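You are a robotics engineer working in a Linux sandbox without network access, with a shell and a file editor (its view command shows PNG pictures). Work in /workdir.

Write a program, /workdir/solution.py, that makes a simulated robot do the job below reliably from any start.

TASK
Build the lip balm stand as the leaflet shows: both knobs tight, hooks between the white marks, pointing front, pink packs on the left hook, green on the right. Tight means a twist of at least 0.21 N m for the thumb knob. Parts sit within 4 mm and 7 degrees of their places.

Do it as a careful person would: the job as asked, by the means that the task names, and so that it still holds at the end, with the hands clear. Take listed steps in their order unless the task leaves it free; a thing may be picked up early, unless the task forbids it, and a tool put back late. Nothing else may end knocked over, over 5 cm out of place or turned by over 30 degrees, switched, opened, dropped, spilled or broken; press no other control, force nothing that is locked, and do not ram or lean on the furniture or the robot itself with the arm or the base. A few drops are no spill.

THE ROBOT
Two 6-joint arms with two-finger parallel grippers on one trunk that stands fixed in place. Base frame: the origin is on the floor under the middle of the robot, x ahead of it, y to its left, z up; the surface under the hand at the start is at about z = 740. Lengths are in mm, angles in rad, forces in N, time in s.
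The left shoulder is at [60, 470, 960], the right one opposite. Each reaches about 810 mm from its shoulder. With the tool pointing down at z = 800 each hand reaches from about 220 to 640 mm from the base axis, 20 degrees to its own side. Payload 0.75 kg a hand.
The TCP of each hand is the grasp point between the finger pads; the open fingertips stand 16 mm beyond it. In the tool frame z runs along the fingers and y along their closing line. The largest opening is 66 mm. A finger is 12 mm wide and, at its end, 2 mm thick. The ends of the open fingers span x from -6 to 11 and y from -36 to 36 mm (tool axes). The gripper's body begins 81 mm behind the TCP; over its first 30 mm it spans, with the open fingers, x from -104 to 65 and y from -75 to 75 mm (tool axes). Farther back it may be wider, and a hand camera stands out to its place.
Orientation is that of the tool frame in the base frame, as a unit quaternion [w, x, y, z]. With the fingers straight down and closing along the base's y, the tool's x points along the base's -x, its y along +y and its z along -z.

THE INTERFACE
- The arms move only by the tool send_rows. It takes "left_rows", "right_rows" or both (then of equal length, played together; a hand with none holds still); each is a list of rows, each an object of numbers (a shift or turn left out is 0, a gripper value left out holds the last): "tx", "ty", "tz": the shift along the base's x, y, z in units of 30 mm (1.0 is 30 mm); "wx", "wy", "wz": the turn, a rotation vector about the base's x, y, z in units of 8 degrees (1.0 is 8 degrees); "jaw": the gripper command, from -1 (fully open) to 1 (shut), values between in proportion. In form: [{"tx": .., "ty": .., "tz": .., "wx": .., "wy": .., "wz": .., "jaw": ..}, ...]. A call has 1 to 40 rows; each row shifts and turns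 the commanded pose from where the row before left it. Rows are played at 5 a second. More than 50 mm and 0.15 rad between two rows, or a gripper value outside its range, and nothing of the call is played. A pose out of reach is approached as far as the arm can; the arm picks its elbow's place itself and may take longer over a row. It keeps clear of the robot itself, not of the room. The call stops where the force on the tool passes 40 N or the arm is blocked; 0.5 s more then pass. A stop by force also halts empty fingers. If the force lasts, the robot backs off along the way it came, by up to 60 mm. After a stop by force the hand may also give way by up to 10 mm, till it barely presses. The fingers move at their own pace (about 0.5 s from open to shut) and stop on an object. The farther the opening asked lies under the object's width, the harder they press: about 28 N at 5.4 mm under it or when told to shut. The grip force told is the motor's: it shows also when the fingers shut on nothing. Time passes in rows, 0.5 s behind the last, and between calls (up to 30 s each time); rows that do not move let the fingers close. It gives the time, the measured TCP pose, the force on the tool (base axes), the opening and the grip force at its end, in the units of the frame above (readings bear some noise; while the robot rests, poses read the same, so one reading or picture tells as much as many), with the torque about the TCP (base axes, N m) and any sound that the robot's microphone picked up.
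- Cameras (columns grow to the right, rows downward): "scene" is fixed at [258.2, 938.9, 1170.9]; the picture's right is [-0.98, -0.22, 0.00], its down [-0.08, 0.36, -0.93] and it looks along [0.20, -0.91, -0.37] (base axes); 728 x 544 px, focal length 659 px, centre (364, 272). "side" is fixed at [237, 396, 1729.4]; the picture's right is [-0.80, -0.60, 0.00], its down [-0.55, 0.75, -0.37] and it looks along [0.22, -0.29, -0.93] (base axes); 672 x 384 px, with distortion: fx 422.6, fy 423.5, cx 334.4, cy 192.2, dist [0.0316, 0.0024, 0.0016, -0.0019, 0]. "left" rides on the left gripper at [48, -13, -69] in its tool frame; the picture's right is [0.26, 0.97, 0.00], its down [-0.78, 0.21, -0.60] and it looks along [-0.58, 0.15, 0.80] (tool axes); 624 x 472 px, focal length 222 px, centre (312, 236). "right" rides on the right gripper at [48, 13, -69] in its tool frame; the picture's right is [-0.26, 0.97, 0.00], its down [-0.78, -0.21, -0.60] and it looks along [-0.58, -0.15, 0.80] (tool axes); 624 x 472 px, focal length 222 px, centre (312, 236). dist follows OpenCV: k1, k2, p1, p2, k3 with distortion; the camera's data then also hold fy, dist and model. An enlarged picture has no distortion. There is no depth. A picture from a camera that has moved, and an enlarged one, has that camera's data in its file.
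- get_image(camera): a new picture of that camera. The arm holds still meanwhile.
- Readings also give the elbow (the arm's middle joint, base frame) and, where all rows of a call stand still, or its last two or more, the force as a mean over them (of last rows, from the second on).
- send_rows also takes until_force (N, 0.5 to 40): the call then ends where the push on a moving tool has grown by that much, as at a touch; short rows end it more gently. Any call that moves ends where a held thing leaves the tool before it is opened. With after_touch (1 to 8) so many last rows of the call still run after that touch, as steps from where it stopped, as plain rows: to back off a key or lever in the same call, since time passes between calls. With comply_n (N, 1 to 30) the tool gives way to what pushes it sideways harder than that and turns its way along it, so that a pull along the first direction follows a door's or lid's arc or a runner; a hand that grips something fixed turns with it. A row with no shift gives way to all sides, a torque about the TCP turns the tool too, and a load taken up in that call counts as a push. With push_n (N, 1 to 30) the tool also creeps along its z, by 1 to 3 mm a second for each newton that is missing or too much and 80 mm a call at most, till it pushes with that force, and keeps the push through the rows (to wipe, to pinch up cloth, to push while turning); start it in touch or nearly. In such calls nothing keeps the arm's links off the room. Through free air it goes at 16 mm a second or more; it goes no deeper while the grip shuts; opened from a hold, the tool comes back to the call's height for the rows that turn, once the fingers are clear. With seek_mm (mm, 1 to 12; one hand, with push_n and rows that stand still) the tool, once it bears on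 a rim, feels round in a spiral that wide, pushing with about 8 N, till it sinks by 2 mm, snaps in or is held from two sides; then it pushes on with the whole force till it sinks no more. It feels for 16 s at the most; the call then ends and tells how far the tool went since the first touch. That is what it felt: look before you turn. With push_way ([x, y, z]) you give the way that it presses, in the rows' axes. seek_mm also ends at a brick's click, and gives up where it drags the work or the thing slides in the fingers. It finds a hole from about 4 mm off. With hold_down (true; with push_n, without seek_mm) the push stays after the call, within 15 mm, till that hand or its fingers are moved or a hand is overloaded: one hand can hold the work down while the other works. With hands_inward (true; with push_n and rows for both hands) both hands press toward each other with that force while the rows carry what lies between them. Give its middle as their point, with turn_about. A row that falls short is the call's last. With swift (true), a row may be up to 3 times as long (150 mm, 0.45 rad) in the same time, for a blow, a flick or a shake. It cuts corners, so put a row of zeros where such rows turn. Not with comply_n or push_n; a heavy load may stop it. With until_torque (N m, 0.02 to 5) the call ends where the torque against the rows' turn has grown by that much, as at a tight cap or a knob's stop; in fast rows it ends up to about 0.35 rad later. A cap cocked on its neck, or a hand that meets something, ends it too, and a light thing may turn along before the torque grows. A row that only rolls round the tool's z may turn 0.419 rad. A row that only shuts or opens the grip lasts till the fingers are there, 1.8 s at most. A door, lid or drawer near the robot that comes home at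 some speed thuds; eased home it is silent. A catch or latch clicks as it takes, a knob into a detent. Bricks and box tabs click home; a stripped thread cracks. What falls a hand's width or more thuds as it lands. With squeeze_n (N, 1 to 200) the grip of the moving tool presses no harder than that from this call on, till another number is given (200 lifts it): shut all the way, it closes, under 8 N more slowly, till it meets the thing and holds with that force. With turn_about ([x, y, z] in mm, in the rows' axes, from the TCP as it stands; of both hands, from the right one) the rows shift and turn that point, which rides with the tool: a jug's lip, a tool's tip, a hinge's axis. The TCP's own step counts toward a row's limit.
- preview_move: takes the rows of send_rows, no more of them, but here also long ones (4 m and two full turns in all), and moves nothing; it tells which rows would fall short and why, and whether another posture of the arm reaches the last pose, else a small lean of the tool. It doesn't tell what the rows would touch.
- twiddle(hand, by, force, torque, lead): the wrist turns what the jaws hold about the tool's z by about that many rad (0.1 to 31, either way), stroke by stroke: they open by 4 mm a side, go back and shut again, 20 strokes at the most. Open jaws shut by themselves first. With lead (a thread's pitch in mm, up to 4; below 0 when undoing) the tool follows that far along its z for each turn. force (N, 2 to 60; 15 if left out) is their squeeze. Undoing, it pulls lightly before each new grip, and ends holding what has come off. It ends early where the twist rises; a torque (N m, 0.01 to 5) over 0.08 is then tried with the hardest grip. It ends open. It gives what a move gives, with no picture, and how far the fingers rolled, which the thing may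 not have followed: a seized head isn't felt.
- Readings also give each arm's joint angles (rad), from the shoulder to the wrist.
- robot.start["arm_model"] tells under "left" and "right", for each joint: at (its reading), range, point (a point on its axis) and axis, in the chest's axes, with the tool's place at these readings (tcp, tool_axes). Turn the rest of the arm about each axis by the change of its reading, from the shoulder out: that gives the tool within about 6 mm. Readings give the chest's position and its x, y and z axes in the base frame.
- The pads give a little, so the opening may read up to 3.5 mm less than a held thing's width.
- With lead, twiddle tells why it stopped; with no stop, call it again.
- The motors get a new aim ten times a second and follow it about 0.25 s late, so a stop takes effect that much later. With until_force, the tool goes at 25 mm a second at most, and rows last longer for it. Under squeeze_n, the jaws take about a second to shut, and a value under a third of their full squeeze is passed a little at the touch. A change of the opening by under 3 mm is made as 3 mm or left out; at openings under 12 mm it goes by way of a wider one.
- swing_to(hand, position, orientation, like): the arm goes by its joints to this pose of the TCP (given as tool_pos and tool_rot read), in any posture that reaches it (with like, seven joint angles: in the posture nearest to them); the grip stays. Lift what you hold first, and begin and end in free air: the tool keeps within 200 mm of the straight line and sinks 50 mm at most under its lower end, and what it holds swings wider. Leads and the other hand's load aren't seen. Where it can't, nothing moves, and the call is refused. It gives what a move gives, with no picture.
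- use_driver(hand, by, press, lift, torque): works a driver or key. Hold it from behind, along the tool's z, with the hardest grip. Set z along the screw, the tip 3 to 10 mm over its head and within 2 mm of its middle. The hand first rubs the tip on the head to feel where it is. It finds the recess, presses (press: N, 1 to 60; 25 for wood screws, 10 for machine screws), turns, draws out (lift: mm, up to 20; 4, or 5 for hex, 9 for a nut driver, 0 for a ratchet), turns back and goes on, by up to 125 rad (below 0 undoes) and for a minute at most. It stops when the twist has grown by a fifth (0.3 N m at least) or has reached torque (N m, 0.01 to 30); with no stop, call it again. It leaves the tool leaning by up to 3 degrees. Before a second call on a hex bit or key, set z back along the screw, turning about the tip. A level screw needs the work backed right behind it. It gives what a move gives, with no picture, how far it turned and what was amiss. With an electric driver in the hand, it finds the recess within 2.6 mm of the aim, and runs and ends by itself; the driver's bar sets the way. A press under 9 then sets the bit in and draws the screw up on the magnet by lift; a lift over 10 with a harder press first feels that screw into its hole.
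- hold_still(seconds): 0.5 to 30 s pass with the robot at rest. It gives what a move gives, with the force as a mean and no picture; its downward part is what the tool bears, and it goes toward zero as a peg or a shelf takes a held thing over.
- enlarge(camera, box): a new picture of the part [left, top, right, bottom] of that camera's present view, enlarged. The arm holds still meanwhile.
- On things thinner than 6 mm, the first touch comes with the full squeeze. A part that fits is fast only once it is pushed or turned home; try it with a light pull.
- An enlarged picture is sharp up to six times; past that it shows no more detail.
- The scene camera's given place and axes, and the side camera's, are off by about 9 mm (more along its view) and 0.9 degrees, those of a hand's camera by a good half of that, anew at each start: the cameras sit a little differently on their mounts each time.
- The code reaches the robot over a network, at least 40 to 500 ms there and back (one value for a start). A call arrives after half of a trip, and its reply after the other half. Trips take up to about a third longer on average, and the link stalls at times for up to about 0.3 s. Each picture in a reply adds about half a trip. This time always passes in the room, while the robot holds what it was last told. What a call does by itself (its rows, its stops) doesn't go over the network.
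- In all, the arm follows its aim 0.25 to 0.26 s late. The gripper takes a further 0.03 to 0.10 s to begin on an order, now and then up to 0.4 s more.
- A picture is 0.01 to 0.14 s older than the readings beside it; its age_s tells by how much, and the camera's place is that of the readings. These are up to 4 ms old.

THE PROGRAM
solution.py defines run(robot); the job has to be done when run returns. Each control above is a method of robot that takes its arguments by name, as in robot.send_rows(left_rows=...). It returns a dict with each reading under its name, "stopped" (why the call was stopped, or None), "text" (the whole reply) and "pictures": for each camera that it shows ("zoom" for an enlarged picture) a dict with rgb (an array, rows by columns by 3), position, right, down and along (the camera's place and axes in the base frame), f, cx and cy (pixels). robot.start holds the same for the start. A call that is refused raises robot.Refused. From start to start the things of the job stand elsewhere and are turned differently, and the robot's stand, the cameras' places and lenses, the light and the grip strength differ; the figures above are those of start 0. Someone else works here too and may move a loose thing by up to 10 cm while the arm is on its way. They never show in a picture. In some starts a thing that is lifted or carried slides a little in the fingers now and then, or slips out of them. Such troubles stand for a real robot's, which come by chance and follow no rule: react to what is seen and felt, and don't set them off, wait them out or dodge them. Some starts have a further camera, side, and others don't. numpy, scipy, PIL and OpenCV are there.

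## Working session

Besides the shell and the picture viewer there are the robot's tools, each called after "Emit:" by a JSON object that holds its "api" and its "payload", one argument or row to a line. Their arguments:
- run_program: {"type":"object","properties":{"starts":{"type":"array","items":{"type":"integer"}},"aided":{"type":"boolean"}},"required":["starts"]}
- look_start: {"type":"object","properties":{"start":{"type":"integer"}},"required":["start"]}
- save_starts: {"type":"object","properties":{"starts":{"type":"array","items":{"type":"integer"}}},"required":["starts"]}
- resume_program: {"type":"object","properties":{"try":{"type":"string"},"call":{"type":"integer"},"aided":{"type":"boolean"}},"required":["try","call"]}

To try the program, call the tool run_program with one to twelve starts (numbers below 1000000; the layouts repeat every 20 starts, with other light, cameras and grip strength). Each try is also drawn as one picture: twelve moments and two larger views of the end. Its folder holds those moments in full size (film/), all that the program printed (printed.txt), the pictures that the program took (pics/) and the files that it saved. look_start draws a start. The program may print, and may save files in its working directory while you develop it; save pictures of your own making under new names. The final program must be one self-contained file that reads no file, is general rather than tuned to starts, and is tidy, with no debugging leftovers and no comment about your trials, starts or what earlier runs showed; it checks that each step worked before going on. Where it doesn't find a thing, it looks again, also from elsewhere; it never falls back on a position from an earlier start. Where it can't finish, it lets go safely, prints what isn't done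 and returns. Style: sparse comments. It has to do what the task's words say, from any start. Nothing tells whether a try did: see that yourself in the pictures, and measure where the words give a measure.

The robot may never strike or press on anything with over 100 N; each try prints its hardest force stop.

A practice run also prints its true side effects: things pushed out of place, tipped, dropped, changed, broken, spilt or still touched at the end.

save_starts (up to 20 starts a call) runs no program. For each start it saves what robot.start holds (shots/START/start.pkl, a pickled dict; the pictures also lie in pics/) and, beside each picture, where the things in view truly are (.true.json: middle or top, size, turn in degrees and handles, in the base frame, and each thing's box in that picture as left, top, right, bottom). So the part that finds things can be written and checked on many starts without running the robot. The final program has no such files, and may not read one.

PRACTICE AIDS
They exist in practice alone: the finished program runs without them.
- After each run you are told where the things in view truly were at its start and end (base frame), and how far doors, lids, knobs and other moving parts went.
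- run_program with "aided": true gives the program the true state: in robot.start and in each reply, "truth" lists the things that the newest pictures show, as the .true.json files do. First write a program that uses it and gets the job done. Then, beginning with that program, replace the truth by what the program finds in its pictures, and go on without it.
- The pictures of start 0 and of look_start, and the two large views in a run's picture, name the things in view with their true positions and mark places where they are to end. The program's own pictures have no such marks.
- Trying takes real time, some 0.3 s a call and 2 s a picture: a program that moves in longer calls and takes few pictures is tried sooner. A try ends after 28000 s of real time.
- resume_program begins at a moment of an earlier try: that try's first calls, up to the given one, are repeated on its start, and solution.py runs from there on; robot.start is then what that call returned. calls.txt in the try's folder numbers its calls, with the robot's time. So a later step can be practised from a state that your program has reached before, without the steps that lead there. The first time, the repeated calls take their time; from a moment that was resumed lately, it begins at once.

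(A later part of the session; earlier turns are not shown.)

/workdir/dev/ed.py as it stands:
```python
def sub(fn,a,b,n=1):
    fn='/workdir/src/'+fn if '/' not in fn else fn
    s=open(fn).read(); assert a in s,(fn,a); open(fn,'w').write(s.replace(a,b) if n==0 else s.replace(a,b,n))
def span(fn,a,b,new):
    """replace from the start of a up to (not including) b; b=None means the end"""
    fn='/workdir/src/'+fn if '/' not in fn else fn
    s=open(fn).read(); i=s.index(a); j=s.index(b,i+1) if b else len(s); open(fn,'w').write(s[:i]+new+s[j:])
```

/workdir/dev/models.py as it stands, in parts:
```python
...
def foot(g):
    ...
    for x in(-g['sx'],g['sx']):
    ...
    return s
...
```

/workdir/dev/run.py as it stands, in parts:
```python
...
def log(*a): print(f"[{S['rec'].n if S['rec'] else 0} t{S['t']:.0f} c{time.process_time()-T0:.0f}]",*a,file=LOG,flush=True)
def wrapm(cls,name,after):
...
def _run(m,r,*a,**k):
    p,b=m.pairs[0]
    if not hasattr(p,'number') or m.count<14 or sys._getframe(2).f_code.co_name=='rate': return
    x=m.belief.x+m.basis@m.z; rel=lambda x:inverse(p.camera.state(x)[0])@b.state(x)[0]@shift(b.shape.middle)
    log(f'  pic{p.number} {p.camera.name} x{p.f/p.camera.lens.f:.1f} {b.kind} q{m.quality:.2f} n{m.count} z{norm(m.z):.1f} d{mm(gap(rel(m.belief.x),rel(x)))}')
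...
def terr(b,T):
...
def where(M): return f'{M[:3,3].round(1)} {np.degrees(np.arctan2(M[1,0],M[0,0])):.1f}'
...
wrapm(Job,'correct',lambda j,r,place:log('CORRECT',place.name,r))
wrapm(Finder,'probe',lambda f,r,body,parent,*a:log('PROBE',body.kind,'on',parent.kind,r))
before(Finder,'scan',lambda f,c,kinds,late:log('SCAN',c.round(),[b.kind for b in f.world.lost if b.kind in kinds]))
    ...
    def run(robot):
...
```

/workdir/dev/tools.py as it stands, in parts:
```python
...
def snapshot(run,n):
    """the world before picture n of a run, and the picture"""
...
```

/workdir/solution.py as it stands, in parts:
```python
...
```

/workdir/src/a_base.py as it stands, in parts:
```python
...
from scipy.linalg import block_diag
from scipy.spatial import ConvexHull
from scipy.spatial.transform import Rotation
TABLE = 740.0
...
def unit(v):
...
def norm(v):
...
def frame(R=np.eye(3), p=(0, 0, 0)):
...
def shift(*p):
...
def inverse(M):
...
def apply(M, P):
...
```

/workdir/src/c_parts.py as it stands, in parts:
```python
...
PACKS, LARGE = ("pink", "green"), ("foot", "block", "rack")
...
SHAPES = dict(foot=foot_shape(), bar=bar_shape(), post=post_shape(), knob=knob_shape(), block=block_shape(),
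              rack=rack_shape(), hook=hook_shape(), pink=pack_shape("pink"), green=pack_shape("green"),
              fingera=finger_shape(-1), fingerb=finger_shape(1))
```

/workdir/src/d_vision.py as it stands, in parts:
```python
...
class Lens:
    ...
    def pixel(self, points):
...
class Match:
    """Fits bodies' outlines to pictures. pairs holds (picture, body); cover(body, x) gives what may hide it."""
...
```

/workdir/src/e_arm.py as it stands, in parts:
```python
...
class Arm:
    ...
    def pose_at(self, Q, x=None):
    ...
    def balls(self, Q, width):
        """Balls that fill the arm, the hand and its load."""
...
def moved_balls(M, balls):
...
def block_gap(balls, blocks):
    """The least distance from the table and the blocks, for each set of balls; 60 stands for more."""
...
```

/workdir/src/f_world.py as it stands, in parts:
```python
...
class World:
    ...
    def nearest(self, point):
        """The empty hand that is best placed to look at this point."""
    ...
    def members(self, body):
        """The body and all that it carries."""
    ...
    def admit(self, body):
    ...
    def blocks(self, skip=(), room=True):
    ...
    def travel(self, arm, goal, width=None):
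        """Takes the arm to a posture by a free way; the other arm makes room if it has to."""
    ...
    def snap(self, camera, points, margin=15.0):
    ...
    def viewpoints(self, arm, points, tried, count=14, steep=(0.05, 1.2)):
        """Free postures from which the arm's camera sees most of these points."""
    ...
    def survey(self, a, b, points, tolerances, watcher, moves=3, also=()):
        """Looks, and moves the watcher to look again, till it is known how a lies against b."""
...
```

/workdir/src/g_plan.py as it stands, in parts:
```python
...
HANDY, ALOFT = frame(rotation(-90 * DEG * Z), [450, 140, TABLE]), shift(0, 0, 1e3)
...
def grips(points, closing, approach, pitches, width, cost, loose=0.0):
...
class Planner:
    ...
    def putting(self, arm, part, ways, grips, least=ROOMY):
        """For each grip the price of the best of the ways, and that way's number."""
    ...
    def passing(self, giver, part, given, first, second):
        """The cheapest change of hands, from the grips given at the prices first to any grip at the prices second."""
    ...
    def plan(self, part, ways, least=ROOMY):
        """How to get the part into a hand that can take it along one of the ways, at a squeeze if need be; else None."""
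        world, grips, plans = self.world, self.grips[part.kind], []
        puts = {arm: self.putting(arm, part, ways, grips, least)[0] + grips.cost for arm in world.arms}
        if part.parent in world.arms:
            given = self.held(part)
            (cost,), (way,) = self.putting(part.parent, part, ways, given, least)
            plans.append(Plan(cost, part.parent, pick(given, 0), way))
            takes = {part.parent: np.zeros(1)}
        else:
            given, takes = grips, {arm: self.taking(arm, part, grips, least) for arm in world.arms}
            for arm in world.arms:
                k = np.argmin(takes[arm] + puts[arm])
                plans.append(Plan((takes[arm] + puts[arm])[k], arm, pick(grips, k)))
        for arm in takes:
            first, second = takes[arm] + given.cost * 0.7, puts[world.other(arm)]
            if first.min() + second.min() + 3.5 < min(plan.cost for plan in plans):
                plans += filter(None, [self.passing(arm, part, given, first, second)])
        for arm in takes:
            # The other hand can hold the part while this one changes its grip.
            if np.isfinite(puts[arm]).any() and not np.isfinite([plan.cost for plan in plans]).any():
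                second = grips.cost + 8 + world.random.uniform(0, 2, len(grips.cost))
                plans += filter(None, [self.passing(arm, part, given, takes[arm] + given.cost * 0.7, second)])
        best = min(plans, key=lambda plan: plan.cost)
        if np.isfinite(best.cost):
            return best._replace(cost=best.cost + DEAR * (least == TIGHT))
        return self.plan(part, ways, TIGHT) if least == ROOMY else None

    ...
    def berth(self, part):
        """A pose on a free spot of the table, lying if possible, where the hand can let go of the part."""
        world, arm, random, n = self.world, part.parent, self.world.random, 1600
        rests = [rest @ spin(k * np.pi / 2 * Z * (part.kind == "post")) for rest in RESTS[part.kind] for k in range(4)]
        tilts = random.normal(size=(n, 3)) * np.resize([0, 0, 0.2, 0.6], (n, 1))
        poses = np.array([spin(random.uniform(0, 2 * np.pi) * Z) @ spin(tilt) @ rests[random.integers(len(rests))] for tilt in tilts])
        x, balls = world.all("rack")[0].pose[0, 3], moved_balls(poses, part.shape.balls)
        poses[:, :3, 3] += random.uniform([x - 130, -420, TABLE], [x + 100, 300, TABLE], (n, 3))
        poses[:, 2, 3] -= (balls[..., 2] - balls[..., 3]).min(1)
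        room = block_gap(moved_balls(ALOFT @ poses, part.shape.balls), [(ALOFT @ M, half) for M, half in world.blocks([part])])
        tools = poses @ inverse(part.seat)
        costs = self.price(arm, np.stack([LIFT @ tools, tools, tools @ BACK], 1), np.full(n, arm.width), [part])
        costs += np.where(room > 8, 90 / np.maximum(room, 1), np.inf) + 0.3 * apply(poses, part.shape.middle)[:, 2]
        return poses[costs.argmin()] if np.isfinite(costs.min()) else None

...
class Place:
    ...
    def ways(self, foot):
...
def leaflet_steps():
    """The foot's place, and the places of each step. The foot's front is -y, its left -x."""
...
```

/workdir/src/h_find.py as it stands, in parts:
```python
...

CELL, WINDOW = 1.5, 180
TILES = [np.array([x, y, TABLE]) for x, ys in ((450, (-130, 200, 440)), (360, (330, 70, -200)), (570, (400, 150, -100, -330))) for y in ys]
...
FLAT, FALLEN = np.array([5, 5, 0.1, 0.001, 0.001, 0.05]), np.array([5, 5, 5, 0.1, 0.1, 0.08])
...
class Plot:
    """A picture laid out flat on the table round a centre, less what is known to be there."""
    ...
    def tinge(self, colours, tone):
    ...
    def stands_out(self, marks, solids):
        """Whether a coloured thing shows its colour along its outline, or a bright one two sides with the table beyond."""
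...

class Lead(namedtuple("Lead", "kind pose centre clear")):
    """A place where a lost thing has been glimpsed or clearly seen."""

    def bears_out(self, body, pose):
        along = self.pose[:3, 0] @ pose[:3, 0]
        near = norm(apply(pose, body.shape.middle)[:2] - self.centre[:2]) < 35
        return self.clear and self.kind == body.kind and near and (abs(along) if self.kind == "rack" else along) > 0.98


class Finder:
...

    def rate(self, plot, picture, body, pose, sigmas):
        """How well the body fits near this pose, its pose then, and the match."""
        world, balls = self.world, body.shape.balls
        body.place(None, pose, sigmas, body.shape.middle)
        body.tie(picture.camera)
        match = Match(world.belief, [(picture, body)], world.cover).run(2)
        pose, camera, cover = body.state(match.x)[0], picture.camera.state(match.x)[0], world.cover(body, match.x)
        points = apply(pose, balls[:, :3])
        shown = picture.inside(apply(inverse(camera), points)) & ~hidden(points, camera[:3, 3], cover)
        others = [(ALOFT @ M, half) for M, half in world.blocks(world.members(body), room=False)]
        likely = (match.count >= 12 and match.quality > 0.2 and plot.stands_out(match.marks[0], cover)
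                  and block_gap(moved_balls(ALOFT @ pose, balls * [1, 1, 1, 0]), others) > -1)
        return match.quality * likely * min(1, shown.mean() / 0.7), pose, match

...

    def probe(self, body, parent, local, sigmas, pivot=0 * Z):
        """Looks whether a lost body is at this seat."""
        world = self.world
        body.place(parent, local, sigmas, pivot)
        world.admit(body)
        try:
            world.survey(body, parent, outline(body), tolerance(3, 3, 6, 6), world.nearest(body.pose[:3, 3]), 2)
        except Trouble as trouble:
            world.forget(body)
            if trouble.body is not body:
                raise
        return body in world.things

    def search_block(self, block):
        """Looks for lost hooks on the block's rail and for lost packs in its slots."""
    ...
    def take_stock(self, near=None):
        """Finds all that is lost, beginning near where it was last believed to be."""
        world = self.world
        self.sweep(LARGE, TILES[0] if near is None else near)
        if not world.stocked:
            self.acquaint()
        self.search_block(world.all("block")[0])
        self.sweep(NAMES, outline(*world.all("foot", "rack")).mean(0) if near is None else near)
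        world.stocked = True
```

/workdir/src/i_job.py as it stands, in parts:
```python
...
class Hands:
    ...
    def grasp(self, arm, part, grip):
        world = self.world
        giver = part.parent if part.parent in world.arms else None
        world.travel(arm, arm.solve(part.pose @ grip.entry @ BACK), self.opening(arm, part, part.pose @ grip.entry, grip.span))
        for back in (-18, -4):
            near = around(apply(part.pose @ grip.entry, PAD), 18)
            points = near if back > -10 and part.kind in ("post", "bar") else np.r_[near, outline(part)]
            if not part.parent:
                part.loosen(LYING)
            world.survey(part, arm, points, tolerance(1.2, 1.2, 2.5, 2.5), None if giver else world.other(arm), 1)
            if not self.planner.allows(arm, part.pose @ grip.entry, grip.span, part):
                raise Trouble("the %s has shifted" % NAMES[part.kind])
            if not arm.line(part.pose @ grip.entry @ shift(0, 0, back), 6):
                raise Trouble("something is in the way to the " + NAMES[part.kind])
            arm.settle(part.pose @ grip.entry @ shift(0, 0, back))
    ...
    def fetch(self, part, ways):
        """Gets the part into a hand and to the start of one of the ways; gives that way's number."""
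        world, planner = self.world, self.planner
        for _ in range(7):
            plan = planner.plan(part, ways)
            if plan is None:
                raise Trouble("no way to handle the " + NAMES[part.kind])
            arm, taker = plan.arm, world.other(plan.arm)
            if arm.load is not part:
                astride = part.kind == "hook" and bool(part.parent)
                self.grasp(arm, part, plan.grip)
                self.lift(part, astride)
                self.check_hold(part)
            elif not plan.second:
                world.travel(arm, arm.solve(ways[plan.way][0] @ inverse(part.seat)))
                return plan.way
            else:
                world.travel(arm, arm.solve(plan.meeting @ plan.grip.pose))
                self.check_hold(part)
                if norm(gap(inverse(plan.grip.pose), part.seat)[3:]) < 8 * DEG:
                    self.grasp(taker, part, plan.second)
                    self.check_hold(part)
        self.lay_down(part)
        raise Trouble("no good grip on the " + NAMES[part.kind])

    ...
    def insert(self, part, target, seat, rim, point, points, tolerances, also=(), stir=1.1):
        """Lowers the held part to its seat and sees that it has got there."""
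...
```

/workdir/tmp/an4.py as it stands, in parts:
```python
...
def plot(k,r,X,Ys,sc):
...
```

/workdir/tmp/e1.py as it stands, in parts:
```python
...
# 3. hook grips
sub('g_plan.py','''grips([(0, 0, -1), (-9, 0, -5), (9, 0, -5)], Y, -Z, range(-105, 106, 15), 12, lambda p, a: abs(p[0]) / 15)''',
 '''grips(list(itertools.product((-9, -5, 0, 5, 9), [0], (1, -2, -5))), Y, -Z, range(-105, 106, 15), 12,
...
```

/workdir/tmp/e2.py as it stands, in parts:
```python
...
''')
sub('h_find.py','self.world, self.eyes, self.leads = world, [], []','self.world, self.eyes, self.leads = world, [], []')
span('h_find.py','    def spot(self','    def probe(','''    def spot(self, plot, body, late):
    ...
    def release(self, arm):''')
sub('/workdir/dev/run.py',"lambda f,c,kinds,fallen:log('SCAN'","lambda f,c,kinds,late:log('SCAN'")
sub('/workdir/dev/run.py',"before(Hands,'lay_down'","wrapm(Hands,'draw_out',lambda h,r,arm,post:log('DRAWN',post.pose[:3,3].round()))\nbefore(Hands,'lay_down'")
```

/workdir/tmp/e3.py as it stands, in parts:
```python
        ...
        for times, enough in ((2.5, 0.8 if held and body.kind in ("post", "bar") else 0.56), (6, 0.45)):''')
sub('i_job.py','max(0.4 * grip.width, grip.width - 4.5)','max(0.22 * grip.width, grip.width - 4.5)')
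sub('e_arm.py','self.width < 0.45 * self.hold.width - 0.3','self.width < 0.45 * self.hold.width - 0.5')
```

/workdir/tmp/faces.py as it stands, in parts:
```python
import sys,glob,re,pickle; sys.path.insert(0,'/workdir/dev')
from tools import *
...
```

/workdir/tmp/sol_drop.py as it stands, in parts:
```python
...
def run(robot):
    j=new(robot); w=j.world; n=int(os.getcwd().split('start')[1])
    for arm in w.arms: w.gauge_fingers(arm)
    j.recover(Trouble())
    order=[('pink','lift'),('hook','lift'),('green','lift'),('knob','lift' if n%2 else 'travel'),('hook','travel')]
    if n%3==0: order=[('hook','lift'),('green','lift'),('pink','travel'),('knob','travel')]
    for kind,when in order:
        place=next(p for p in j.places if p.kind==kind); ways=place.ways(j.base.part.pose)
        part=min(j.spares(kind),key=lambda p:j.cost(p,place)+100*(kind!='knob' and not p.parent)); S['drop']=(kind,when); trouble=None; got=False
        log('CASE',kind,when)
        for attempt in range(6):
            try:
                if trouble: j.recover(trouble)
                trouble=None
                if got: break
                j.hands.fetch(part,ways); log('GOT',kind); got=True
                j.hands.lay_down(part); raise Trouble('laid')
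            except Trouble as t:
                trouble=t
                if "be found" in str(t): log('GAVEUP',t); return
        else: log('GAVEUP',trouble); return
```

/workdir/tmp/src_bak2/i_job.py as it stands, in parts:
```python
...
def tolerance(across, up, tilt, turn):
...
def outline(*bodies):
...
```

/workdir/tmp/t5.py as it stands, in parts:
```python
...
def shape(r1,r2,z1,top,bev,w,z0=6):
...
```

View /workdir/tmp/a.png

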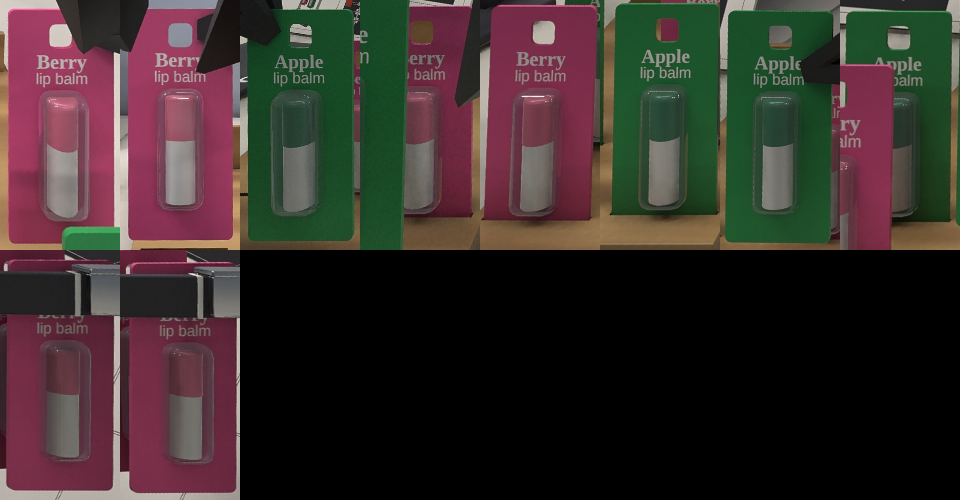

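```bash
cd /workdir && sed -n '/^class Marks/,/^class Match/p' src/d_vision.py | grep -n "camera" ; python3 - <<'E'
import sys; sys.path.insert(0,'dev')
from ed import *
sub('h_find.py','''class Lead(namedtuple(''','''class Space:
    """How clearly pictures from several sides hint at a lost thing, in each cell of the space round a centre."""

    def __init__(self, shape, centre):
        self.shape, self.hints, self.weights = shape, 0, 0.7
        self.cells = centre + VOXEL * (np.stack(np.indices((112, 112, 60)), -1) - [56, 56, 2])

    def add(self, plot):
        """A part shows by its tone, or else as a streak on its background."""
        picture, tone = plot.picture, self.shape.tone
        points = apply(inverse(picture.camera.pose), self.cells)
        if tone:
            hint = plot.tinge(picture.log, tone)
        else:
            reach = int(3 * self.shape.balls[:, 3].max() * picture.f / np.median(points[..., 2]))
            behind = np.log(cv2.medianBlur(picture.rgb, 2 * reach + 1).astype(np.float32) + 14)
            hint = np.clip(norm(picture.log - behind) / 0.3, 0, 1)
        weight = plot.open * np.prod([plot.unlike[other] for other in {tone, None, "red", *PACKS}], 0)
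        at = picture.pixel(points).astype(np.float32).reshape(-1, 60, 2)
        hints, weights = (cv2.remap(cv2.blur(image, (3, 3)), at, None, cv2.INTER_LINEAR) for image in (hint * weight, weight))
        self.hints, self.weights = self.hints + hints, self.weights + weights

    def guesses(self, random, count, n=60000):
        """The poses in which the shape fills the clearest cells, found by climbing from many random ones."""
        size, points = np.array(self.cells.shape[:3]), self.shape.balls[:, :3] - self.shape.middle
        value = gaussian_filter((self.hints / self.weights).reshape(size) ** 2, 0.7)
        odds = value.ravel().astype(float) ** 3 + 1e-12

        def scores(turns, places):
            cells = (points @ turns.inv().as_matrix() + places[:, None] - self.cells[0, 0, 0]) / VOXEL
            return value[tuple(np.clip(cells.round().astype(int), 0, size - 1).T)].mean(0)

        turns = Rotation.from_quat(random.normal(size=(n, 4)))
        places = self.cells.reshape(-1, 3)[random.choice(len(odds), n, p=odds / odds.sum())] - turns.apply(random.choice(points, n))
        for step in np.geomspace(6, 0.7, 70):
            shakes = random.normal(0, step, (2, len(places), 3))
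            tried = turns * Rotation.from_rotvec(shakes[0] / (norm(points[:, None] * (1 - np.eye(3))).max(0) + 5)), places + shakes[1] / 2
            old, new = scores(turns, places), scores(*tried)
            better, kept = (new > old)[:, None], np.argsort(-np.maximum(old, new))[:max(500, len(old) * 2 // 3)]
            turns = Rotation.from_quat(np.where(better, tried[0].as_quat(), turns.as_quat())[kept])
            places = np.where(better, tried[1], places)[kept]
        poses = []
        for turn, place in zip(turns.as_matrix(), places):
            pose = frame(turn, place) @ shift(-self.shape.middle)
            if len(poses) < count and all(norm(apply(pose - other, self.shape.corners)).max() > 9 for other in poses):
                poses.append(pose)
        return poses


class Still(namedtuple("Still", "pose")):
    """A camera as it stood when it took a picture."""

    def state(self, x):
        return self.pose, np.zeros((6, len(x)))


class Lead(namedtuple(''')
sub('h_find.py','CELL, WINDOW = 1.5, 180','CELL, WINDOW, VOXEL = 1.5, 180, 2.5')
sub('a_base.py','from scipy.spatial import ConvexHull','from scipy.ndimage import gaussian_filter\nfrom scipy.spatial import ConvexHull')
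sub('h_find.py','''    def probe(self, body''','''    def circle_round(self, space, centre):
        """Fills the space from pictures that are taken from sides as different as can be; gives these pictures."""
        world, points, pictures, camera = self.world, centre + 50 * Z + CUBE * [100, 100, 50], [], self.world.scene
        while True:
            picture = world.snap(camera, points)
            for thing in world.all(*LARGE):
                world.fit(picture, thing)
            space.add(Plot(world, picture, centre))
            picture.camera = Still(camera.pose)
            pictures.append(picture)
            sides = unit(np.array([picture.camera.pose[:3, 3] for picture in pictures]) - centre)
            views = [(arm, q) for arm in world.arms if not arm.load and len(pictures) < 6
                     for q in world.viewpoints(arm, points, [], 8, steep=(0.5, 1.5))]
            if not views:
                return pictures
            arm, q = min(views, key=lambda view: (sides @ unit((view[0].pose_at(view[1]) @ view[0].camera.seat)[:3, 3] - centre)).max())
            world.travel(arm, q, 66)
            camera = arm.camera

    def hunt(self, body):
        """Looks for a lost part round where it was last, however it may lean or lie."""
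        world, middle, found = self.world, body.shape.middle, []
        centre = apply(body.pose, middle) * [1, 1, 0] + TABLE * Z
        space = Space(body.shape, centre)
        pictures = self.circle_round(space, centre)
        for pose in space.guesses(world.random, 14):
            body.place(None, pose, FALLEN, middle)
            match = Match(world.belief, [(picture, body) for picture in pictures], world.cover).run(2)
            found.append((match.quality * self.fits_in(body, body.state(match.x)[0]), body.state(match.x)[0]))
        quality, pose = max(found, key=lambda entry: entry[0])
        if quality > 0.35:
            self.probe(body, None, pose, FALLEN / 2, middle)

    def probe(self, body''')
sub('h_find.py','''        world = self.world
        body.place(parent, local, sigmas, pivot)
        world.admit(body)
        try:
            world.survey(body, parent, outline(body), tolerance(3, 3, 6, 6), world.nearest(body.pose[:3, 3]), 2)''','''        world = self.world
        body.place(parent, local, sigmas, pivot)
        world.admit(body)
        watcher = world.nearest(body.pose[:3, 3])
        try:
            world.survey(body, parent or watcher, outline(body), tolerance(3, 3, 6, 6), watcher, 2)''')
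sub('h_find.py','''        others = [(ALOFT @ M, half) for M, half in world.blocks(world.members(body), room=False)]
        likely = (match.count >= 12 and match.quality > 0.2 and plot.stands_out(match.marks[0], cover)
                  and block_gap(moved_balls(ALOFT @ pose, balls * [1, 1, 1, 0]), others) > -1)
''','''        likely = match.count >= 12 and match.quality > 0.2 and plot.stands_out(match.marks[0], cover) and self.fits_in(body, pose)
''')
sub('h_find.py','''    def rate(self, plot''','''    def fits_in(self, body, pose, depth=1.0):
        """Whether the body at this pose would sink no deeper than that into what is known."""
        others = [(ALOFT @ M, half) for M, half in self.world.blocks(self.world.members(body), room=False)]
        return block_gap(moved_balls(ALOFT @ pose, body.shape.balls * [1, 1, 1, 0]), others) > -depth

    def rate(self, plot''')
sub('h_find.py','self.fits_in(body, body.state(match.x)[0])','self.fits_in(body, body.state(match.x)[0], 8.5)')
sub('h_find.py','''        self.search_block(world.all("block")[0])
''','''        for body in world.lost * world.stocked:
            self.hunt(body)
        self.search_block(world.all("block")[0])
''')
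sub('i_job.py','astride = part.kind == "hook" and bool(part.parent)','astride = part.kind == "hook" and part.pose[2, 3] > TABLE + 45 and part.pose[2, 2] > 0.9')
sub('dev/run.py',"wrapm(Finder,'probe',lambda f,r,body,parent,*a:log('PROBE',body.kind,'on',parent.kind,r))","""wrapm(Finder,'probe',lambda f,r,body,parent,*a:log('PROBE',body.kind,'on',parent and parent.kind,r,terr(body,S['rec'].truth) if r else ''))
def _round(f,r,space,centre):
    w=f.world; ro=w.robot; w.robot=None; pickle.dump(dict(world=w,pics=[p.number for p in r],cams=[p.camera.pose for p in r],centre=centre,kind=[k for k in SHAPES if SHAPES[k] is space.shape][0],truth=S['rec'].truth),open(f'hunt_{r[0].number}.pkl','wb')); w.robot=ro; log('HUNT',[p.number for p in r])
wrapm(Finder,'circle_round',_round)""")
sub('dev/run.py',"if not hasattr(p,'number') or m.count<14","if not hasattr(p,'number') or isinstance(p.camera,Still) or m.count<14")
E
sed -n '/^def apply/,/^$/p' src/a_base.py; dev/seg.sh 039_start9 86 115 "settle\|travel" 150 | tail -14
```

```text
5:        (C, Jc), (M, Jm) = picture.camera.state(x), body.state(x)
def apply(M, P):
    P = np.asarray(P, float)
    return P @ np.swapaxes(M[..., :3, :3], -1, -2) + (M[..., None, :3, 3] if P.ndim > 1 else M[..., :3, 3])

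[114] pic59 right x1.7 hook q0.73 n274 z1.0 d[0.0 1.4 -1.1 | -0.3 1.1 0.4]
[114] survey hook sigma [0.4 0.3 0.5 | 0.4 0.4 0.3] abs[-0.8 -5.2 -1.2]
[114] plan hook None
[114] TROUBLE no way to handle the hook | fetch
[114] plan hook None
[114] TROUBLE no way to handle the hook | fetch
[114] plan hook None
[114] TROUBLE no way to handle the hook | fetch
[114] plan hook None
[114] TROUBLE no way to handle the hook | fetch
[114] plan hook None
[114] GAVEUP no way to handle the hook
[115] SCORE post [ 121.7 -133.9 8. ]y147t90 [ 174.6 -124.1 8. ]y145t90 | bar [102.2 151.8 10. ]y-39t0 | knob [236.1 38.6 10. ]y-16t0 [316. -3.7 10. ]y
[115] END
```

```bash
cd /workdir && grep "plan hook" runs/039_start9/log.txt | cut -c1-170 | head -4; cat > tmp/t9.py <<'E'
import sys; sys.path.insert(0,'/workdir/dev')
from tools import *
w,p,s=snapshot('039_start9',59); P=Planner(w); h=[b for b in w.all('hook') if b.parent in w.arms][0]; foot=w.all('foot')[0]
place=leaflet_steps()[1][3][0]; ways=place.ways(foot.pose); g=P.grips['hook']
print(apply(inverse(h.seat),PAD),inverse(h.seat)[:3,1:3].T)
for least in (ROOMY,TIGHT):
    for arm in w.arms:
        c=P.putting(arm,h,ways,g,least)[0]; k=np.flatnonzero(np.isfinite(c)); print(arm.hand,len(k),np.unique(apply(g.pose[k],PAD)[:,1].round()),c.min())
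E
OMP_NUM_THREADS=1 python3 tmp/t9.py
```

```text
[69 t121 c37] plan hook 6.8 right at[  0. -68.  -6.] z[ 0.  0. -1.] y[1. 0. 0.] -> at[ 9.  0. -5.] z[-1.  0. -0.] y[0. 1. 0.] H[255.   6. 988.]
[94 t174 c41] plan hook 9.8 right at[-9.  0. -2.] z[ 0.  0. -1.] y[ 0. -1.  0.] -> at[ 9.  0. -5.] z[-1.  0. -0.] y[0. 1. 0.] H[ 283.   79. 1043.]
[114 t208 c43] plan hook None
[114 t208 c43] plan hook None
[-8.89  0.   -3.36] [[ 0. -1.  0.]
 [ 0.  0. -1.]]
left 182 [-24.   0.] 0.3145422514669602
right 0 [] inf
left 197 [-24.   0.] 0.2941637190426313
right 0 [] inf
```

```bash
cd /workdir && python3 - <<'E'
import sys; sys.path.insert(0,'dev')
from ed import *
span('g_plan.py','''        for arm in takes:
            # The other hand can''','''        best = min(plans, key=lambda plan: plan.cost)
        if np''','''        pads, putting = apply(grips.pose, PAD), np.minimum(*puts.values())
        for arm in takes:
            # As a detour, the other hand can hold the part away from where it is to be gripped.
            if np.isfinite(putting).any() and not np.isfinite([plan.cost for plan in plans]).any():
                second = grips.cost - np.minimum(norm(pads - pads[putting.argmin()]), 60) / 20 + world.random.uniform(10, 12, len(pads))
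                plans += filter(None, [self.passing(arm, part, given, takes[arm] + given.cost * 0.7, second)])
''')
sub('g_plan.py','part.parent, self.world.random, 1600','part.parent, self.world.random, 6000')
E
cat >> tmp/t9.py <<'E'
r=P.plan(h,ways); print(r and (r.cost,apply(r.second.pose,PAD)))
w,p,s=snapshot('039_start0',int(sys.argv[1])); P=Planner(w); k=[a.load for a in w.arms if a.load][0]; t=time.time(); print(k.kind,P.berth(k),time.time()-t)
E
OMP_NUM_THREADS=1 python3 tmp/t9.py $(ls runs/039_start0/dbg | grep pkl | sort -n | tail -1 | cut -d. -f1) | tail -5
sed -i "s/order=\[('pink','lift'),('hook','lift'),('green','lift'),('knob','lift' if n%2 else 'travel'),('hook','travel')\]/order=[('pink','lift'),('hook','lift'),('green','lift'),('hook','travel')]/; s/if n%3==0: order=.*/if n%3==0: order=[('hook','lift'),('green','lift'),('hook','lift'),('pink','travel')]/" tmp/sol_drop.py; cp tmp/sol_drop.py solution.py
```

```text
right 0 [] inf
left 197 [-24.   0.] 0.2941637190426313
right 0 [] inf
(np.float64(12.51123037344957), array([  0.  , -68.  ,  -6.42]))
knob None 0.2787203788757324
```

Emit:
{"api": "run_program", "payload": {
  "starts": [2,3,5,6,7,9],
  "aided": true
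}}

```text
start 2: the program ran to its end; ended at 137 s after 90 calls; force stops 0; side effects: none; picture: runs/040_start2/film.png
truly, at the start (base frame, mm): stand foot middle [543.0, 202.0, 764.0], turned -96.0 degrees; square post middle [525.0, 368.0, 748.0], turned -92.0 degrees; square post middle [518.0, 431.0, 748.0], turned -100.0 degrees; cross bar middle [375.0, 187.0, 750.0], turned 62.0 degrees; display hook middle [552.0, -26.0, 787.0], turned -98.0 degrees; lip balm pack middle [355.0, 2.0, 801.0], turned -98.0 degrees; lip balm pack middle [407.0, -90.0, 801.0], turned -98.0 degrees; display hook middle [540.0, -109.0, 787.0], turned -98.0 degrees; lip balm pack middle [343.0, -81.0, 801.0], turned -98.0 degrees; lip balm pack middle [419.0, -7.0, 801.0], turned -98.0 degrees; thumb knob middle [307.0, 337.0, 750.0], turned -135.0 degrees; thumb knob middle [372.0, 366.0, 750.0], turned 81.0 degrees; parts block middle [470.0, -57.0, 768.0], turned -98.0 degrees; lotion pump middle [398.0, 534.0, 815.0], turned 0.0 degrees; lotion pump middle [473.0, 534.0, 815.0], turned 0.0 degrees; lotion pump middle [548.0, 534.0, 815.0], turned 0.0 degrees
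truly, at the end (base frame, mm): stand foot middle [543.0, 202.0, 764.0], turned -96.0 degrees; square post middle [525.0, 368.0, 748.0], turned -92.0 degrees; square post middle [518.0, 431.0, 748.0], turned -100.0 degrees; cross bar middle [375.0, 187.0, 750.0], turned 62.0 degrees; display hook middle [552.0, -26.0, 787.0], turned -98.0 degrees; lip balm pack middle [347.0, 3.0, 801.0], turned -98.0 degrees; lip balm pack middle [407.0, -90.0, 801.0], turned -98.0 degrees; display hook middle [540.0, -109.0, 787.0], turned -98.0 degrees; lip balm pack middle [343.0, -81.0, 801.0], turned -98.0 degrees; lip balm pack middle [419.0, -7.0, 801.0], turned -98.0 degrees; thumb knob middle [307.0, 337.0, 750.0], turned -135.0 degrees; thumb knob middle [372.0, 366.0, 750.0], turned 81.0 degrees; parts block middle [470.0, -57.0, 768.0], turned -98.0 degrees; teal t-shirt middle [475.0, -429.0, 763.0], its own corners (two of the hem, then the upper outer ends) [[398.0, -478.0, 742.0], [484.0, -509.0, 755.0], [557.0, -492.0, 751.0], [407.0, -346.0, 741.0]], the middle of its top edge [586.0, -423.0, 754.0], 24% lying open
         ~~~~^^^^^^^^^^^^^^^^^^^^^^^^
  File "/workdir/src/h_find.py", line 44, in __init__
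    weights = (self.open[2::6, 2::6] > 0.5) * 1.0 + (np.abs(ground[..., :2] - [420, 100]) < [160, 450]).all(-1)
              ~~~~~~~~~~~~~~~~~~~~~~~~~~~~~~~~~~~~^~~~~~~~~~~~~~~~~~~~~~~~~~~~~~~~~~~~~~~~~~~~~~~~~~~~~~~~~~~~~
ValueError: operands could not be broadcast together with shapes (91,121) (91,122)

start 3: the program ran to its end; ended at 158 s after 92 calls; force stops 0; side effects: none; picture: runs/040_start3/film.png
truly, at the start (base frame, mm): stand foot middle [468.0, 99.0, 764.0], turned -86.0 degrees; square post middle [470.0, 267.0, 748.0], turned -87.0 degrees; square post middle [431.0, 354.0, 748.0], turned -77.0 degrees; cross bar middle [295.0, 93.0, 750.0], turned -72.0 degrees; display hook middle [543.0, -118.0, 787.0], turned -89.0 degrees; lip balm pack middle [344.0, -121.0, 801.0], turned -89.0 degrees; lip balm pack middle [410.0, -204.0, 801.0], turned -89.0 degrees; display hook middle [544.0, -202.0, 787.0], turned -89.0 degrees; lip balm pack middle [346.0, -205.0, 801.0], turned -89.0 degrees; lip balm pack middle [409.0, -120.0, 801.0], turned -89.0 degrees; thumb knob middle [317.0, 244.0, 750.0], turned -8.0 degrees; thumb knob middle [269.0, 395.0, 750.0], turned 10.0 degrees; lotion pump middle [348.0, 434.0, 815.0], turned 0.0 degrees; lotion pump middle [423.0, 434.0, 815.0], turned 0.0 degrees; lotion pump middle [498.0, 434.0, 815.0], turned 0.0 degrees; pump rack middle [423.0, 440.0, 785.0], turned -90.0 degrees
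truly, at the end (base frame, mm): stand foot middle [468.0, 99.0, 764.0], turned -86.0 degrees; square post middle [470.0, 267.0, 748.0], turned -87.0 degrees; square post middle [431.0, 354.0, 748.0], turned -77.0 degrees; cross bar middle [295.0, 93.0, 750.0], turned -72.0 degrees; display hook middle [542.0, -118.0, 787.0], turned -89.0 degrees; lip balm pack middle [344.0, -123.0, 801.0], turned -89.0 degrees; lip balm pack middle [411.0, -205.0, 801.0], turned -89.0 degrees; display hook middle [528.0, -180.0, 764.0], turned -171.0 degrees; lip balm pack middle [346.0, -207.0, 801.0], turned -89.0 degrees; lip balm pack middle [409.0, -121.0, 801.0], turned -89.0 degrees; thumb knob middle [317.0, 244.0, 750.0], turned -8.0 degrees; thumb knob middle [269.0, 395.0, 750.0], turned 10.0 degrees; parts block middle [466.0, -162.0, 768.0], turned -89.0 degrees; lotion pump middle [498.0, 434.0, 815.0], turned 0.0 degrees; lotion pump middle [423.0, 434.0, 815.0], turned 0.0 degrees; lotion pump middle [348.0, 434.0, 815.0], turned 0.0 degrees
         ~~~~^^^^^^^^^^^^^^^^^^^^^^^^
  File "/workdir/src/h_find.py", line 44, in __init__
    weights = (self.open[2::6, 2::6] > 0.5) * 1.0 + (np.abs(ground[..., :2] - [420, 100]) < [160, 450]).all(-1)
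              ~~~~~~~~~~~~~~~~~~~~~~~~~~~~~~~~~~~~^~~~~~~~~~~~~~~~~~~~~~~~~~~~~~~~~~~~~~~~~~~~~~~~~~~~~~~~~~~~~
ValueError: operands could not be broadcast together with shapes (91,121) (91,122)

start 5: the program ran to its end; ended at 158 s after 88 calls; force stops 0; side effects: none; picture: runs/040_start5/film.png
truly, at the start (base frame, mm): stand foot middle [539.0, 146.0, 764.0], turned -94.0 degrees; square post middle [520.0, 315.0, 748.0], turned -90.0 degrees; square post middle [498.0, 400.0, 748.0], turned -84.0 degrees; cross bar middle [359.0, 164.0, 750.0], turned -121.0 degrees; display hook middle [601.0, -86.0, 787.0], turned -106.0 degrees; lip balm pack middle [410.0, -32.0, 801.0], turned -106.0 degrees; lip balm pack middle [449.0, -131.0, 801.0], turned -106.0 degrees; display hook middle [578.0, -167.0, 787.0], turned -106.0 degrees; lip balm pack middle [387.0, -113.0, 801.0], turned -106.0 degrees; lip balm pack middle [472.0, -50.0, 801.0], turned -106.0 degrees; thumb knob middle [346.0, 316.0, 750.0], turned -61.0 degrees; thumb knob middle [345.0, 410.0, 750.0], turned 153.0 degrees; lotion pump middle [398.0, 484.0, 815.0], turned 0.0 degrees; lotion pump middle [473.0, 484.0, 815.0], turned 0.0 degrees; lotion pump middle [548.0, 484.0, 815.0], turned 0.0 degrees; pump rack middle [473.0, 490.0, 785.0], turned -90.0 degrees
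truly, at the end (base frame, mm): stand foot middle [539.0, 146.0, 764.0], turned -94.0 degrees; square post middle [520.0, 315.0, 748.0], turned -90.0 degrees; square post middle [498.0, 400.0, 748.0], turned -84.0 degrees; cross bar middle [359.0, 164.0, 750.0], turned -121.0 degrees; display hook middle [601.0, -86.0, 787.0], turned -106.0 degrees; lip balm pack middle [404.0, -62.0, 806.0], turned -110.0 degrees; lip balm pack middle [449.0, -131.0, 801.0], turned -106.0 degrees; display hook middle [578.0, -167.0, 787.0], turned -106.0 degrees; lip balm pack middle [387.0, -113.0, 801.0], turned -106.0 degrees; lip balm pack middle [472.0, -50.0, 801.0], turned -106.0 degrees; thumb knob middle [346.0, 316.0, 750.0], turned -61.0 degrees; thumb knob middle [345.0, 410.0, 750.0], turned 153.0 degrees; parts block middle [515.0, -106.0, 768.0], turned -106.0 degrees; teal t-shirt middle [475.0, -479.0, 763.0], its own corners (two of the hem, then the upper outer ends) [[398.0, -528.0, 742.0], [484.0, -559.0, 755.0], [557.0, -543.0, 751.0], [407.0, -396.0, 741.0]], the middle of its top edge [586.0, -473.0, 754.0], 24% lying open; stand leaflet middle [759.0, 252.0, 873.0], turned -86.0 degrees
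         ~~~~^^^^^^^^^^^^^^^^^^^^^^^^
  File "/workdir/src/h_find.py", line 44, in __init__
    weights = (self.open[2::6, 2::6] > 0.5) * 1.0 + (np.abs(ground[..., :2] - [420, 100]) < [160, 450]).all(-1)
              ~~~~~~~~~~~~~~~~~~~~~~~~~~~~~~~~~~~~^~~~~~~~~~~~~~~~~~~~~~~~~~~~~~~~~~~~~~~~~~~~~~~~~~~~~~~~~~~~~
ValueError: operands could not be broadcast together with shapes (91,121) (91,122)

start 6: the program ran to its end; ended at 154 s after 100 calls; force stops 0; side effects: none; picture: runs/040_start6/film.png
truly, at the start (base frame, mm): stand foot middle [482.0, 104.0, 764.0], turned -105.0 degrees; square post middle [452.0, 276.0, 748.0], turned -94.0 degrees; square post middle [461.0, 353.0, 748.0], turned -103.0 degrees; cross bar middle [281.0, 53.0, 750.0], turned -86.0 degrees; display hook middle [564.0, -97.0, 787.0], turned -77.0 degrees; lip balm pack middle [370.0, -141.0, 801.0], turned -77.0 degrees; lip balm pack middle [452.0, -208.0, 801.0], turned -77.0 degrees; display hook middle [583.0, -178.0, 787.0], turned -77.0 degrees; lip balm pack middle [389.0, -223.0, 801.0], turned -77.0 degrees; lip balm pack middle [433.0, -126.0, 801.0], turned -77.0 degrees; thumb knob middle [298.0, 279.0, 750.0], turned 96.0 degrees; thumb knob middle [306.0, 341.0, 750.0], turned 94.0 degrees; parts block middle [498.0, -155.0, 768.0], turned -77.0 degrees; lotion pump middle [348.0, 434.0, 815.0], turned 0.0 degrees; lotion pump middle [423.0, 434.0, 815.0], turned 0.0 degrees; lotion pump middle [498.0, 434.0, 815.0], turned 0.0 degrees
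truly, at the end (base frame, mm): stand foot middle [482.0, 104.0, 764.0], turned -105.0 degrees; square post middle [452.0, 276.0, 748.0], turned -94.0 degrees; square post middle [461.0, 353.0, 748.0], turned -103.0 degrees; cross bar middle [281.0, 53.0, 750.0], turned -86.0 degrees; display hook middle [562.0, -94.0, 787.0], turned -74.0 degrees; lip balm pack middle [373.0, -148.0, 801.0], turned -74.0 degrees; lip balm pack middle [457.0, -212.0, 801.0], turned -74.0 degrees; display hook middle [581.0, -172.0, 778.0], turned -82.0 degrees; lip balm pack middle [396.0, -229.0, 801.0], turned -74.0 degrees; lip balm pack middle [434.0, -131.0, 801.0], turned -74.0 degrees; thumb knob middle [298.0, 279.0, 750.0], turned 96.0 degrees; thumb knob middle [306.0, 341.0, 750.0], turned 94.0 degrees; parts block middle [500.0, -156.0, 768.0], turned -74.0 degrees; teal t-shirt middle [425.0, -529.0, 763.0], its own corners (two of the hem, then the upper outer ends) [[348.0, -578.0, 742.0], [434.0, -609.0, 755.0], [507.0, -593.0, 751.0], [357.0, -446.0, 741.0]], the middle of its top edge [536.0, -523.0, 754.0], 24% lying open; stand leaflet middle [706.0, 178.0, 873.0], turned -90.0 degrees; lotion pump middle [423.0, 434.0, 815.0], turned 0.0 degrees
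         ~~~~^^^^^^^^^^^^^^^^^^^^^^^^
  File "/workdir/src/h_find.py", line 44, in __init__
    weights = (self.open[2::6, 2::6] > 0.5) * 1.0 + (np.abs(ground[..., :2] - [420, 100]) < [160, 450]).all(-1)
              ~~~~~~~~~~~~~~~~~~~~~~~~~~~~~~~~~~~~^~~~~~~~~~~~~~~~~~~~~~~~~~~~~~~~~~~~~~~~~~~~~~~~~~~~~~~~~~~~~
ValueError: operands could not be broadcast together with shapes (91,121) (91,122)

start 7: the program ran to its end; ended at 133 s after 87 calls; force stops 0; side effects: none; picture: runs/040_start7/film.png
truly, at the start (base frame, mm): stand foot middle [548.0, 169.0, 764.0], turned -92.0 degrees; square post middle [520.0, 315.0, 748.0], turned -90.0 degrees; square post middle [495.0, 390.0, 748.0], turned -96.0 degrees; cross bar middle [350.0, 153.0, 750.0], turned -58.0 degrees; display hook middle [556.0, -22.0, 787.0], turned -94.0 degrees; lip balm pack middle [358.0, -10.0, 801.0], turned -94.0 degrees; lip balm pack middle [418.0, -98.0, 801.0], turned -94.0 degrees; display hook middle [551.0, -106.0, 787.0], turned -94.0 degrees; lip balm pack middle [353.0, -94.0, 801.0], turned -94.0 degrees; lip balm pack middle [423.0, -14.0, 801.0], turned -94.0 degrees; thumb knob middle [337.0, 292.0, 750.0], turned 111.0 degrees; thumb knob middle [317.0, 417.0, 750.0], turned 104.0 degrees; lotion pump middle [398.0, 484.0, 815.0], turned 0.0 degrees; lotion pump middle [473.0, 484.0, 815.0], turned 0.0 degrees; lotion pump middle [548.0, 484.0, 815.0], turned 0.0 degrees; pump rack middle [473.0, 490.0, 785.0], turned -90.0 degrees
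truly, at the end (base frame, mm): stand foot middle [548.0, 169.0, 764.0], turned -92.0 degrees; square post middle [520.0, 315.0, 748.0], turned -90.0 degrees; square post middle [495.0, 390.0, 748.0], turned -96.0 degrees; cross bar middle [350.0, 153.0, 750.0], turned -58.0 degrees; display hook middle [557.0, -22.0, 787.0], turned -94.0 degrees; lip balm pack middle [360.0, -9.0, 801.0], turned -94.0 degrees; lip balm pack middle [418.0, -97.0, 801.0], turned -94.0 degrees; display hook middle [551.0, -106.0, 787.0], turned -94.0 degrees; lip balm pack middle [353.0, -93.0, 801.0], turned -94.0 degrees; lip balm pack middle [423.0, -13.0, 801.0], turned -94.0 degrees; thumb knob middle [337.0, 292.0, 750.0], turned 111.0 degrees; thumb knob middle [317.0, 417.0, 750.0], turned 104.0 degrees; parts block middle [477.0, -59.0, 768.0], turned -94.0 degrees; teal t-shirt middle [475.0, -479.0, 763.0], its own corners (two of the hem, then the upper outer ends) [[398.0, -528.0, 742.0], [484.0, -559.0, 755.0], [557.0, -543.0, 751.0], [407.0, -396.0, 741.0]], the middle of its top edge [586.0, -473.0, 754.0], 24% lying open; stand leaflet middle [754.0, 202.0, 873.0], turned -87.0 degrees
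         ~~~~^^^^^^^^^^^^^^^^^^^^^^^^
  File "/workdir/src/h_find.py", line 44, in __init__
    weights = (self.open[2::6, 2::6] > 0.5) * 1.0 + (np.abs(ground[..., :2] - [420, 100]) < [160, 450]).all(-1)
              ~~~~~~~~~~~~~~~~~~~~~~~~~~~~~~~~~~~~^~~~~~~~~~~~~~~~~~~~~~~~~~~~~~~~~~~~~~~~~~~~~~~~~~~~~~~~~~~~~
ValueError: operands could not be broadcast together with shapes (91,121) (91,122)

start 9: the program ran to its end; ended at 162 s after 95 calls; force stops 0; side effects: none; picture: runs/040_start9/film.png
truly, at the start (base frame, mm): stand foot middle [479.0, 202.0, 764.0], turned 123.0 degrees; square post middle [525.0, 377.0, 748.0], turned -90.0 degrees; square post middle [488.0, 416.0, 748.0], turned -92.0 degrees; cross bar middle [296.0, 205.0, 750.0], turned 84.0 degrees; display hook middle [508.0, -20.0, 787.0], turned -85.0 degrees; lip balm pack middle [310.0, -35.0, 801.0], turned -85.0 degrees; lip balm pack middle [381.0, -114.0, 801.0], turned -85.0 degrees; display hook middle [515.0, -103.0, 787.0], turned -85.0 degrees; lip balm pack middle [317.0, -119.0, 801.0], turned -85.0 degrees; lip balm pack middle [375.0, -30.0, 801.0], turned -85.0 degrees; thumb knob middle [318.0, 379.0, 750.0], turned 107.0 degrees; thumb knob middle [310.0, 469.0, 750.0], turned 10.0 degrees; parts block middle [435.0, -67.0, 768.0], turned -85.0 degrees; lotion pump middle [398.0, 534.0, 815.0], turned 0.0 degrees; lotion pump middle [473.0, 534.0, 815.0], turned 0.0 degrees; lotion pump middle [548.0, 534.0, 815.0], turned 0.0 degrees
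truly, at the end (base frame, mm): stand foot middle [479.0, 202.0, 764.0], turned 123.0 degrees; square post middle [525.0, 377.0, 748.0], turned -90.0 degrees; square post middle [488.0, 416.0, 748.0], turned -92.0 degrees; cross bar middle [296.0, 205.0, 750.0], turned 84.0 degrees; display hook middle [512.0, -17.0, 787.0], turned -85.0 degrees; lip balm pack middle [314.0, -35.0, 801.0], turned -85.0 degrees; lip balm pack middle [386.0, -113.0, 801.0], turned -85.0 degrees; display hook middle [506.0, -106.0, 761.0], turned -85.0 degrees; lip balm pack middle [322.0, -119.0, 801.0], turned -85.0 degrees; lip balm pack middle [379.0, -29.0, 801.0], turned -85.0 degrees; thumb knob middle [318.0, 379.0, 750.0], turned 107.0 degrees; thumb knob middle [310.0, 469.0, 750.0], turned 10.0 degrees; parts block middle [439.0, -66.0, 768.0], turned -85.0 degrees; lotion pump middle [548.0, 534.0, 815.0], turned 0.0 degrees; lotion pump middle [473.0, 534.0, 815.0], turned 0.0 degrees; lotion pump middle [398.0, 534.0, 815.0], turned 0.0 degrees
         ~~~~^^^^^^^^^^^^^^^^^^^^^^^^
  File "/workdir/src/h_find.py", line 44, in __init__
    weights = (self.open[2::6, 2::6] > 0.5) * 1.0 + (np.abs(ground[..., :2] - [420, 100]) < [160, 450]).all(-1)
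              ~~~~~~~~~~~~~~~~~~~~~~~~~~~~~~~~~~~~^~~~~~~~~~~~~~~~~~~~~~~~~~~~~~~~~~~~~~~~~~~~~~~~~~~~~~~~~~~~~
ValueError: operands could not be broadcast together with shapes (91,121) (91,122)
```

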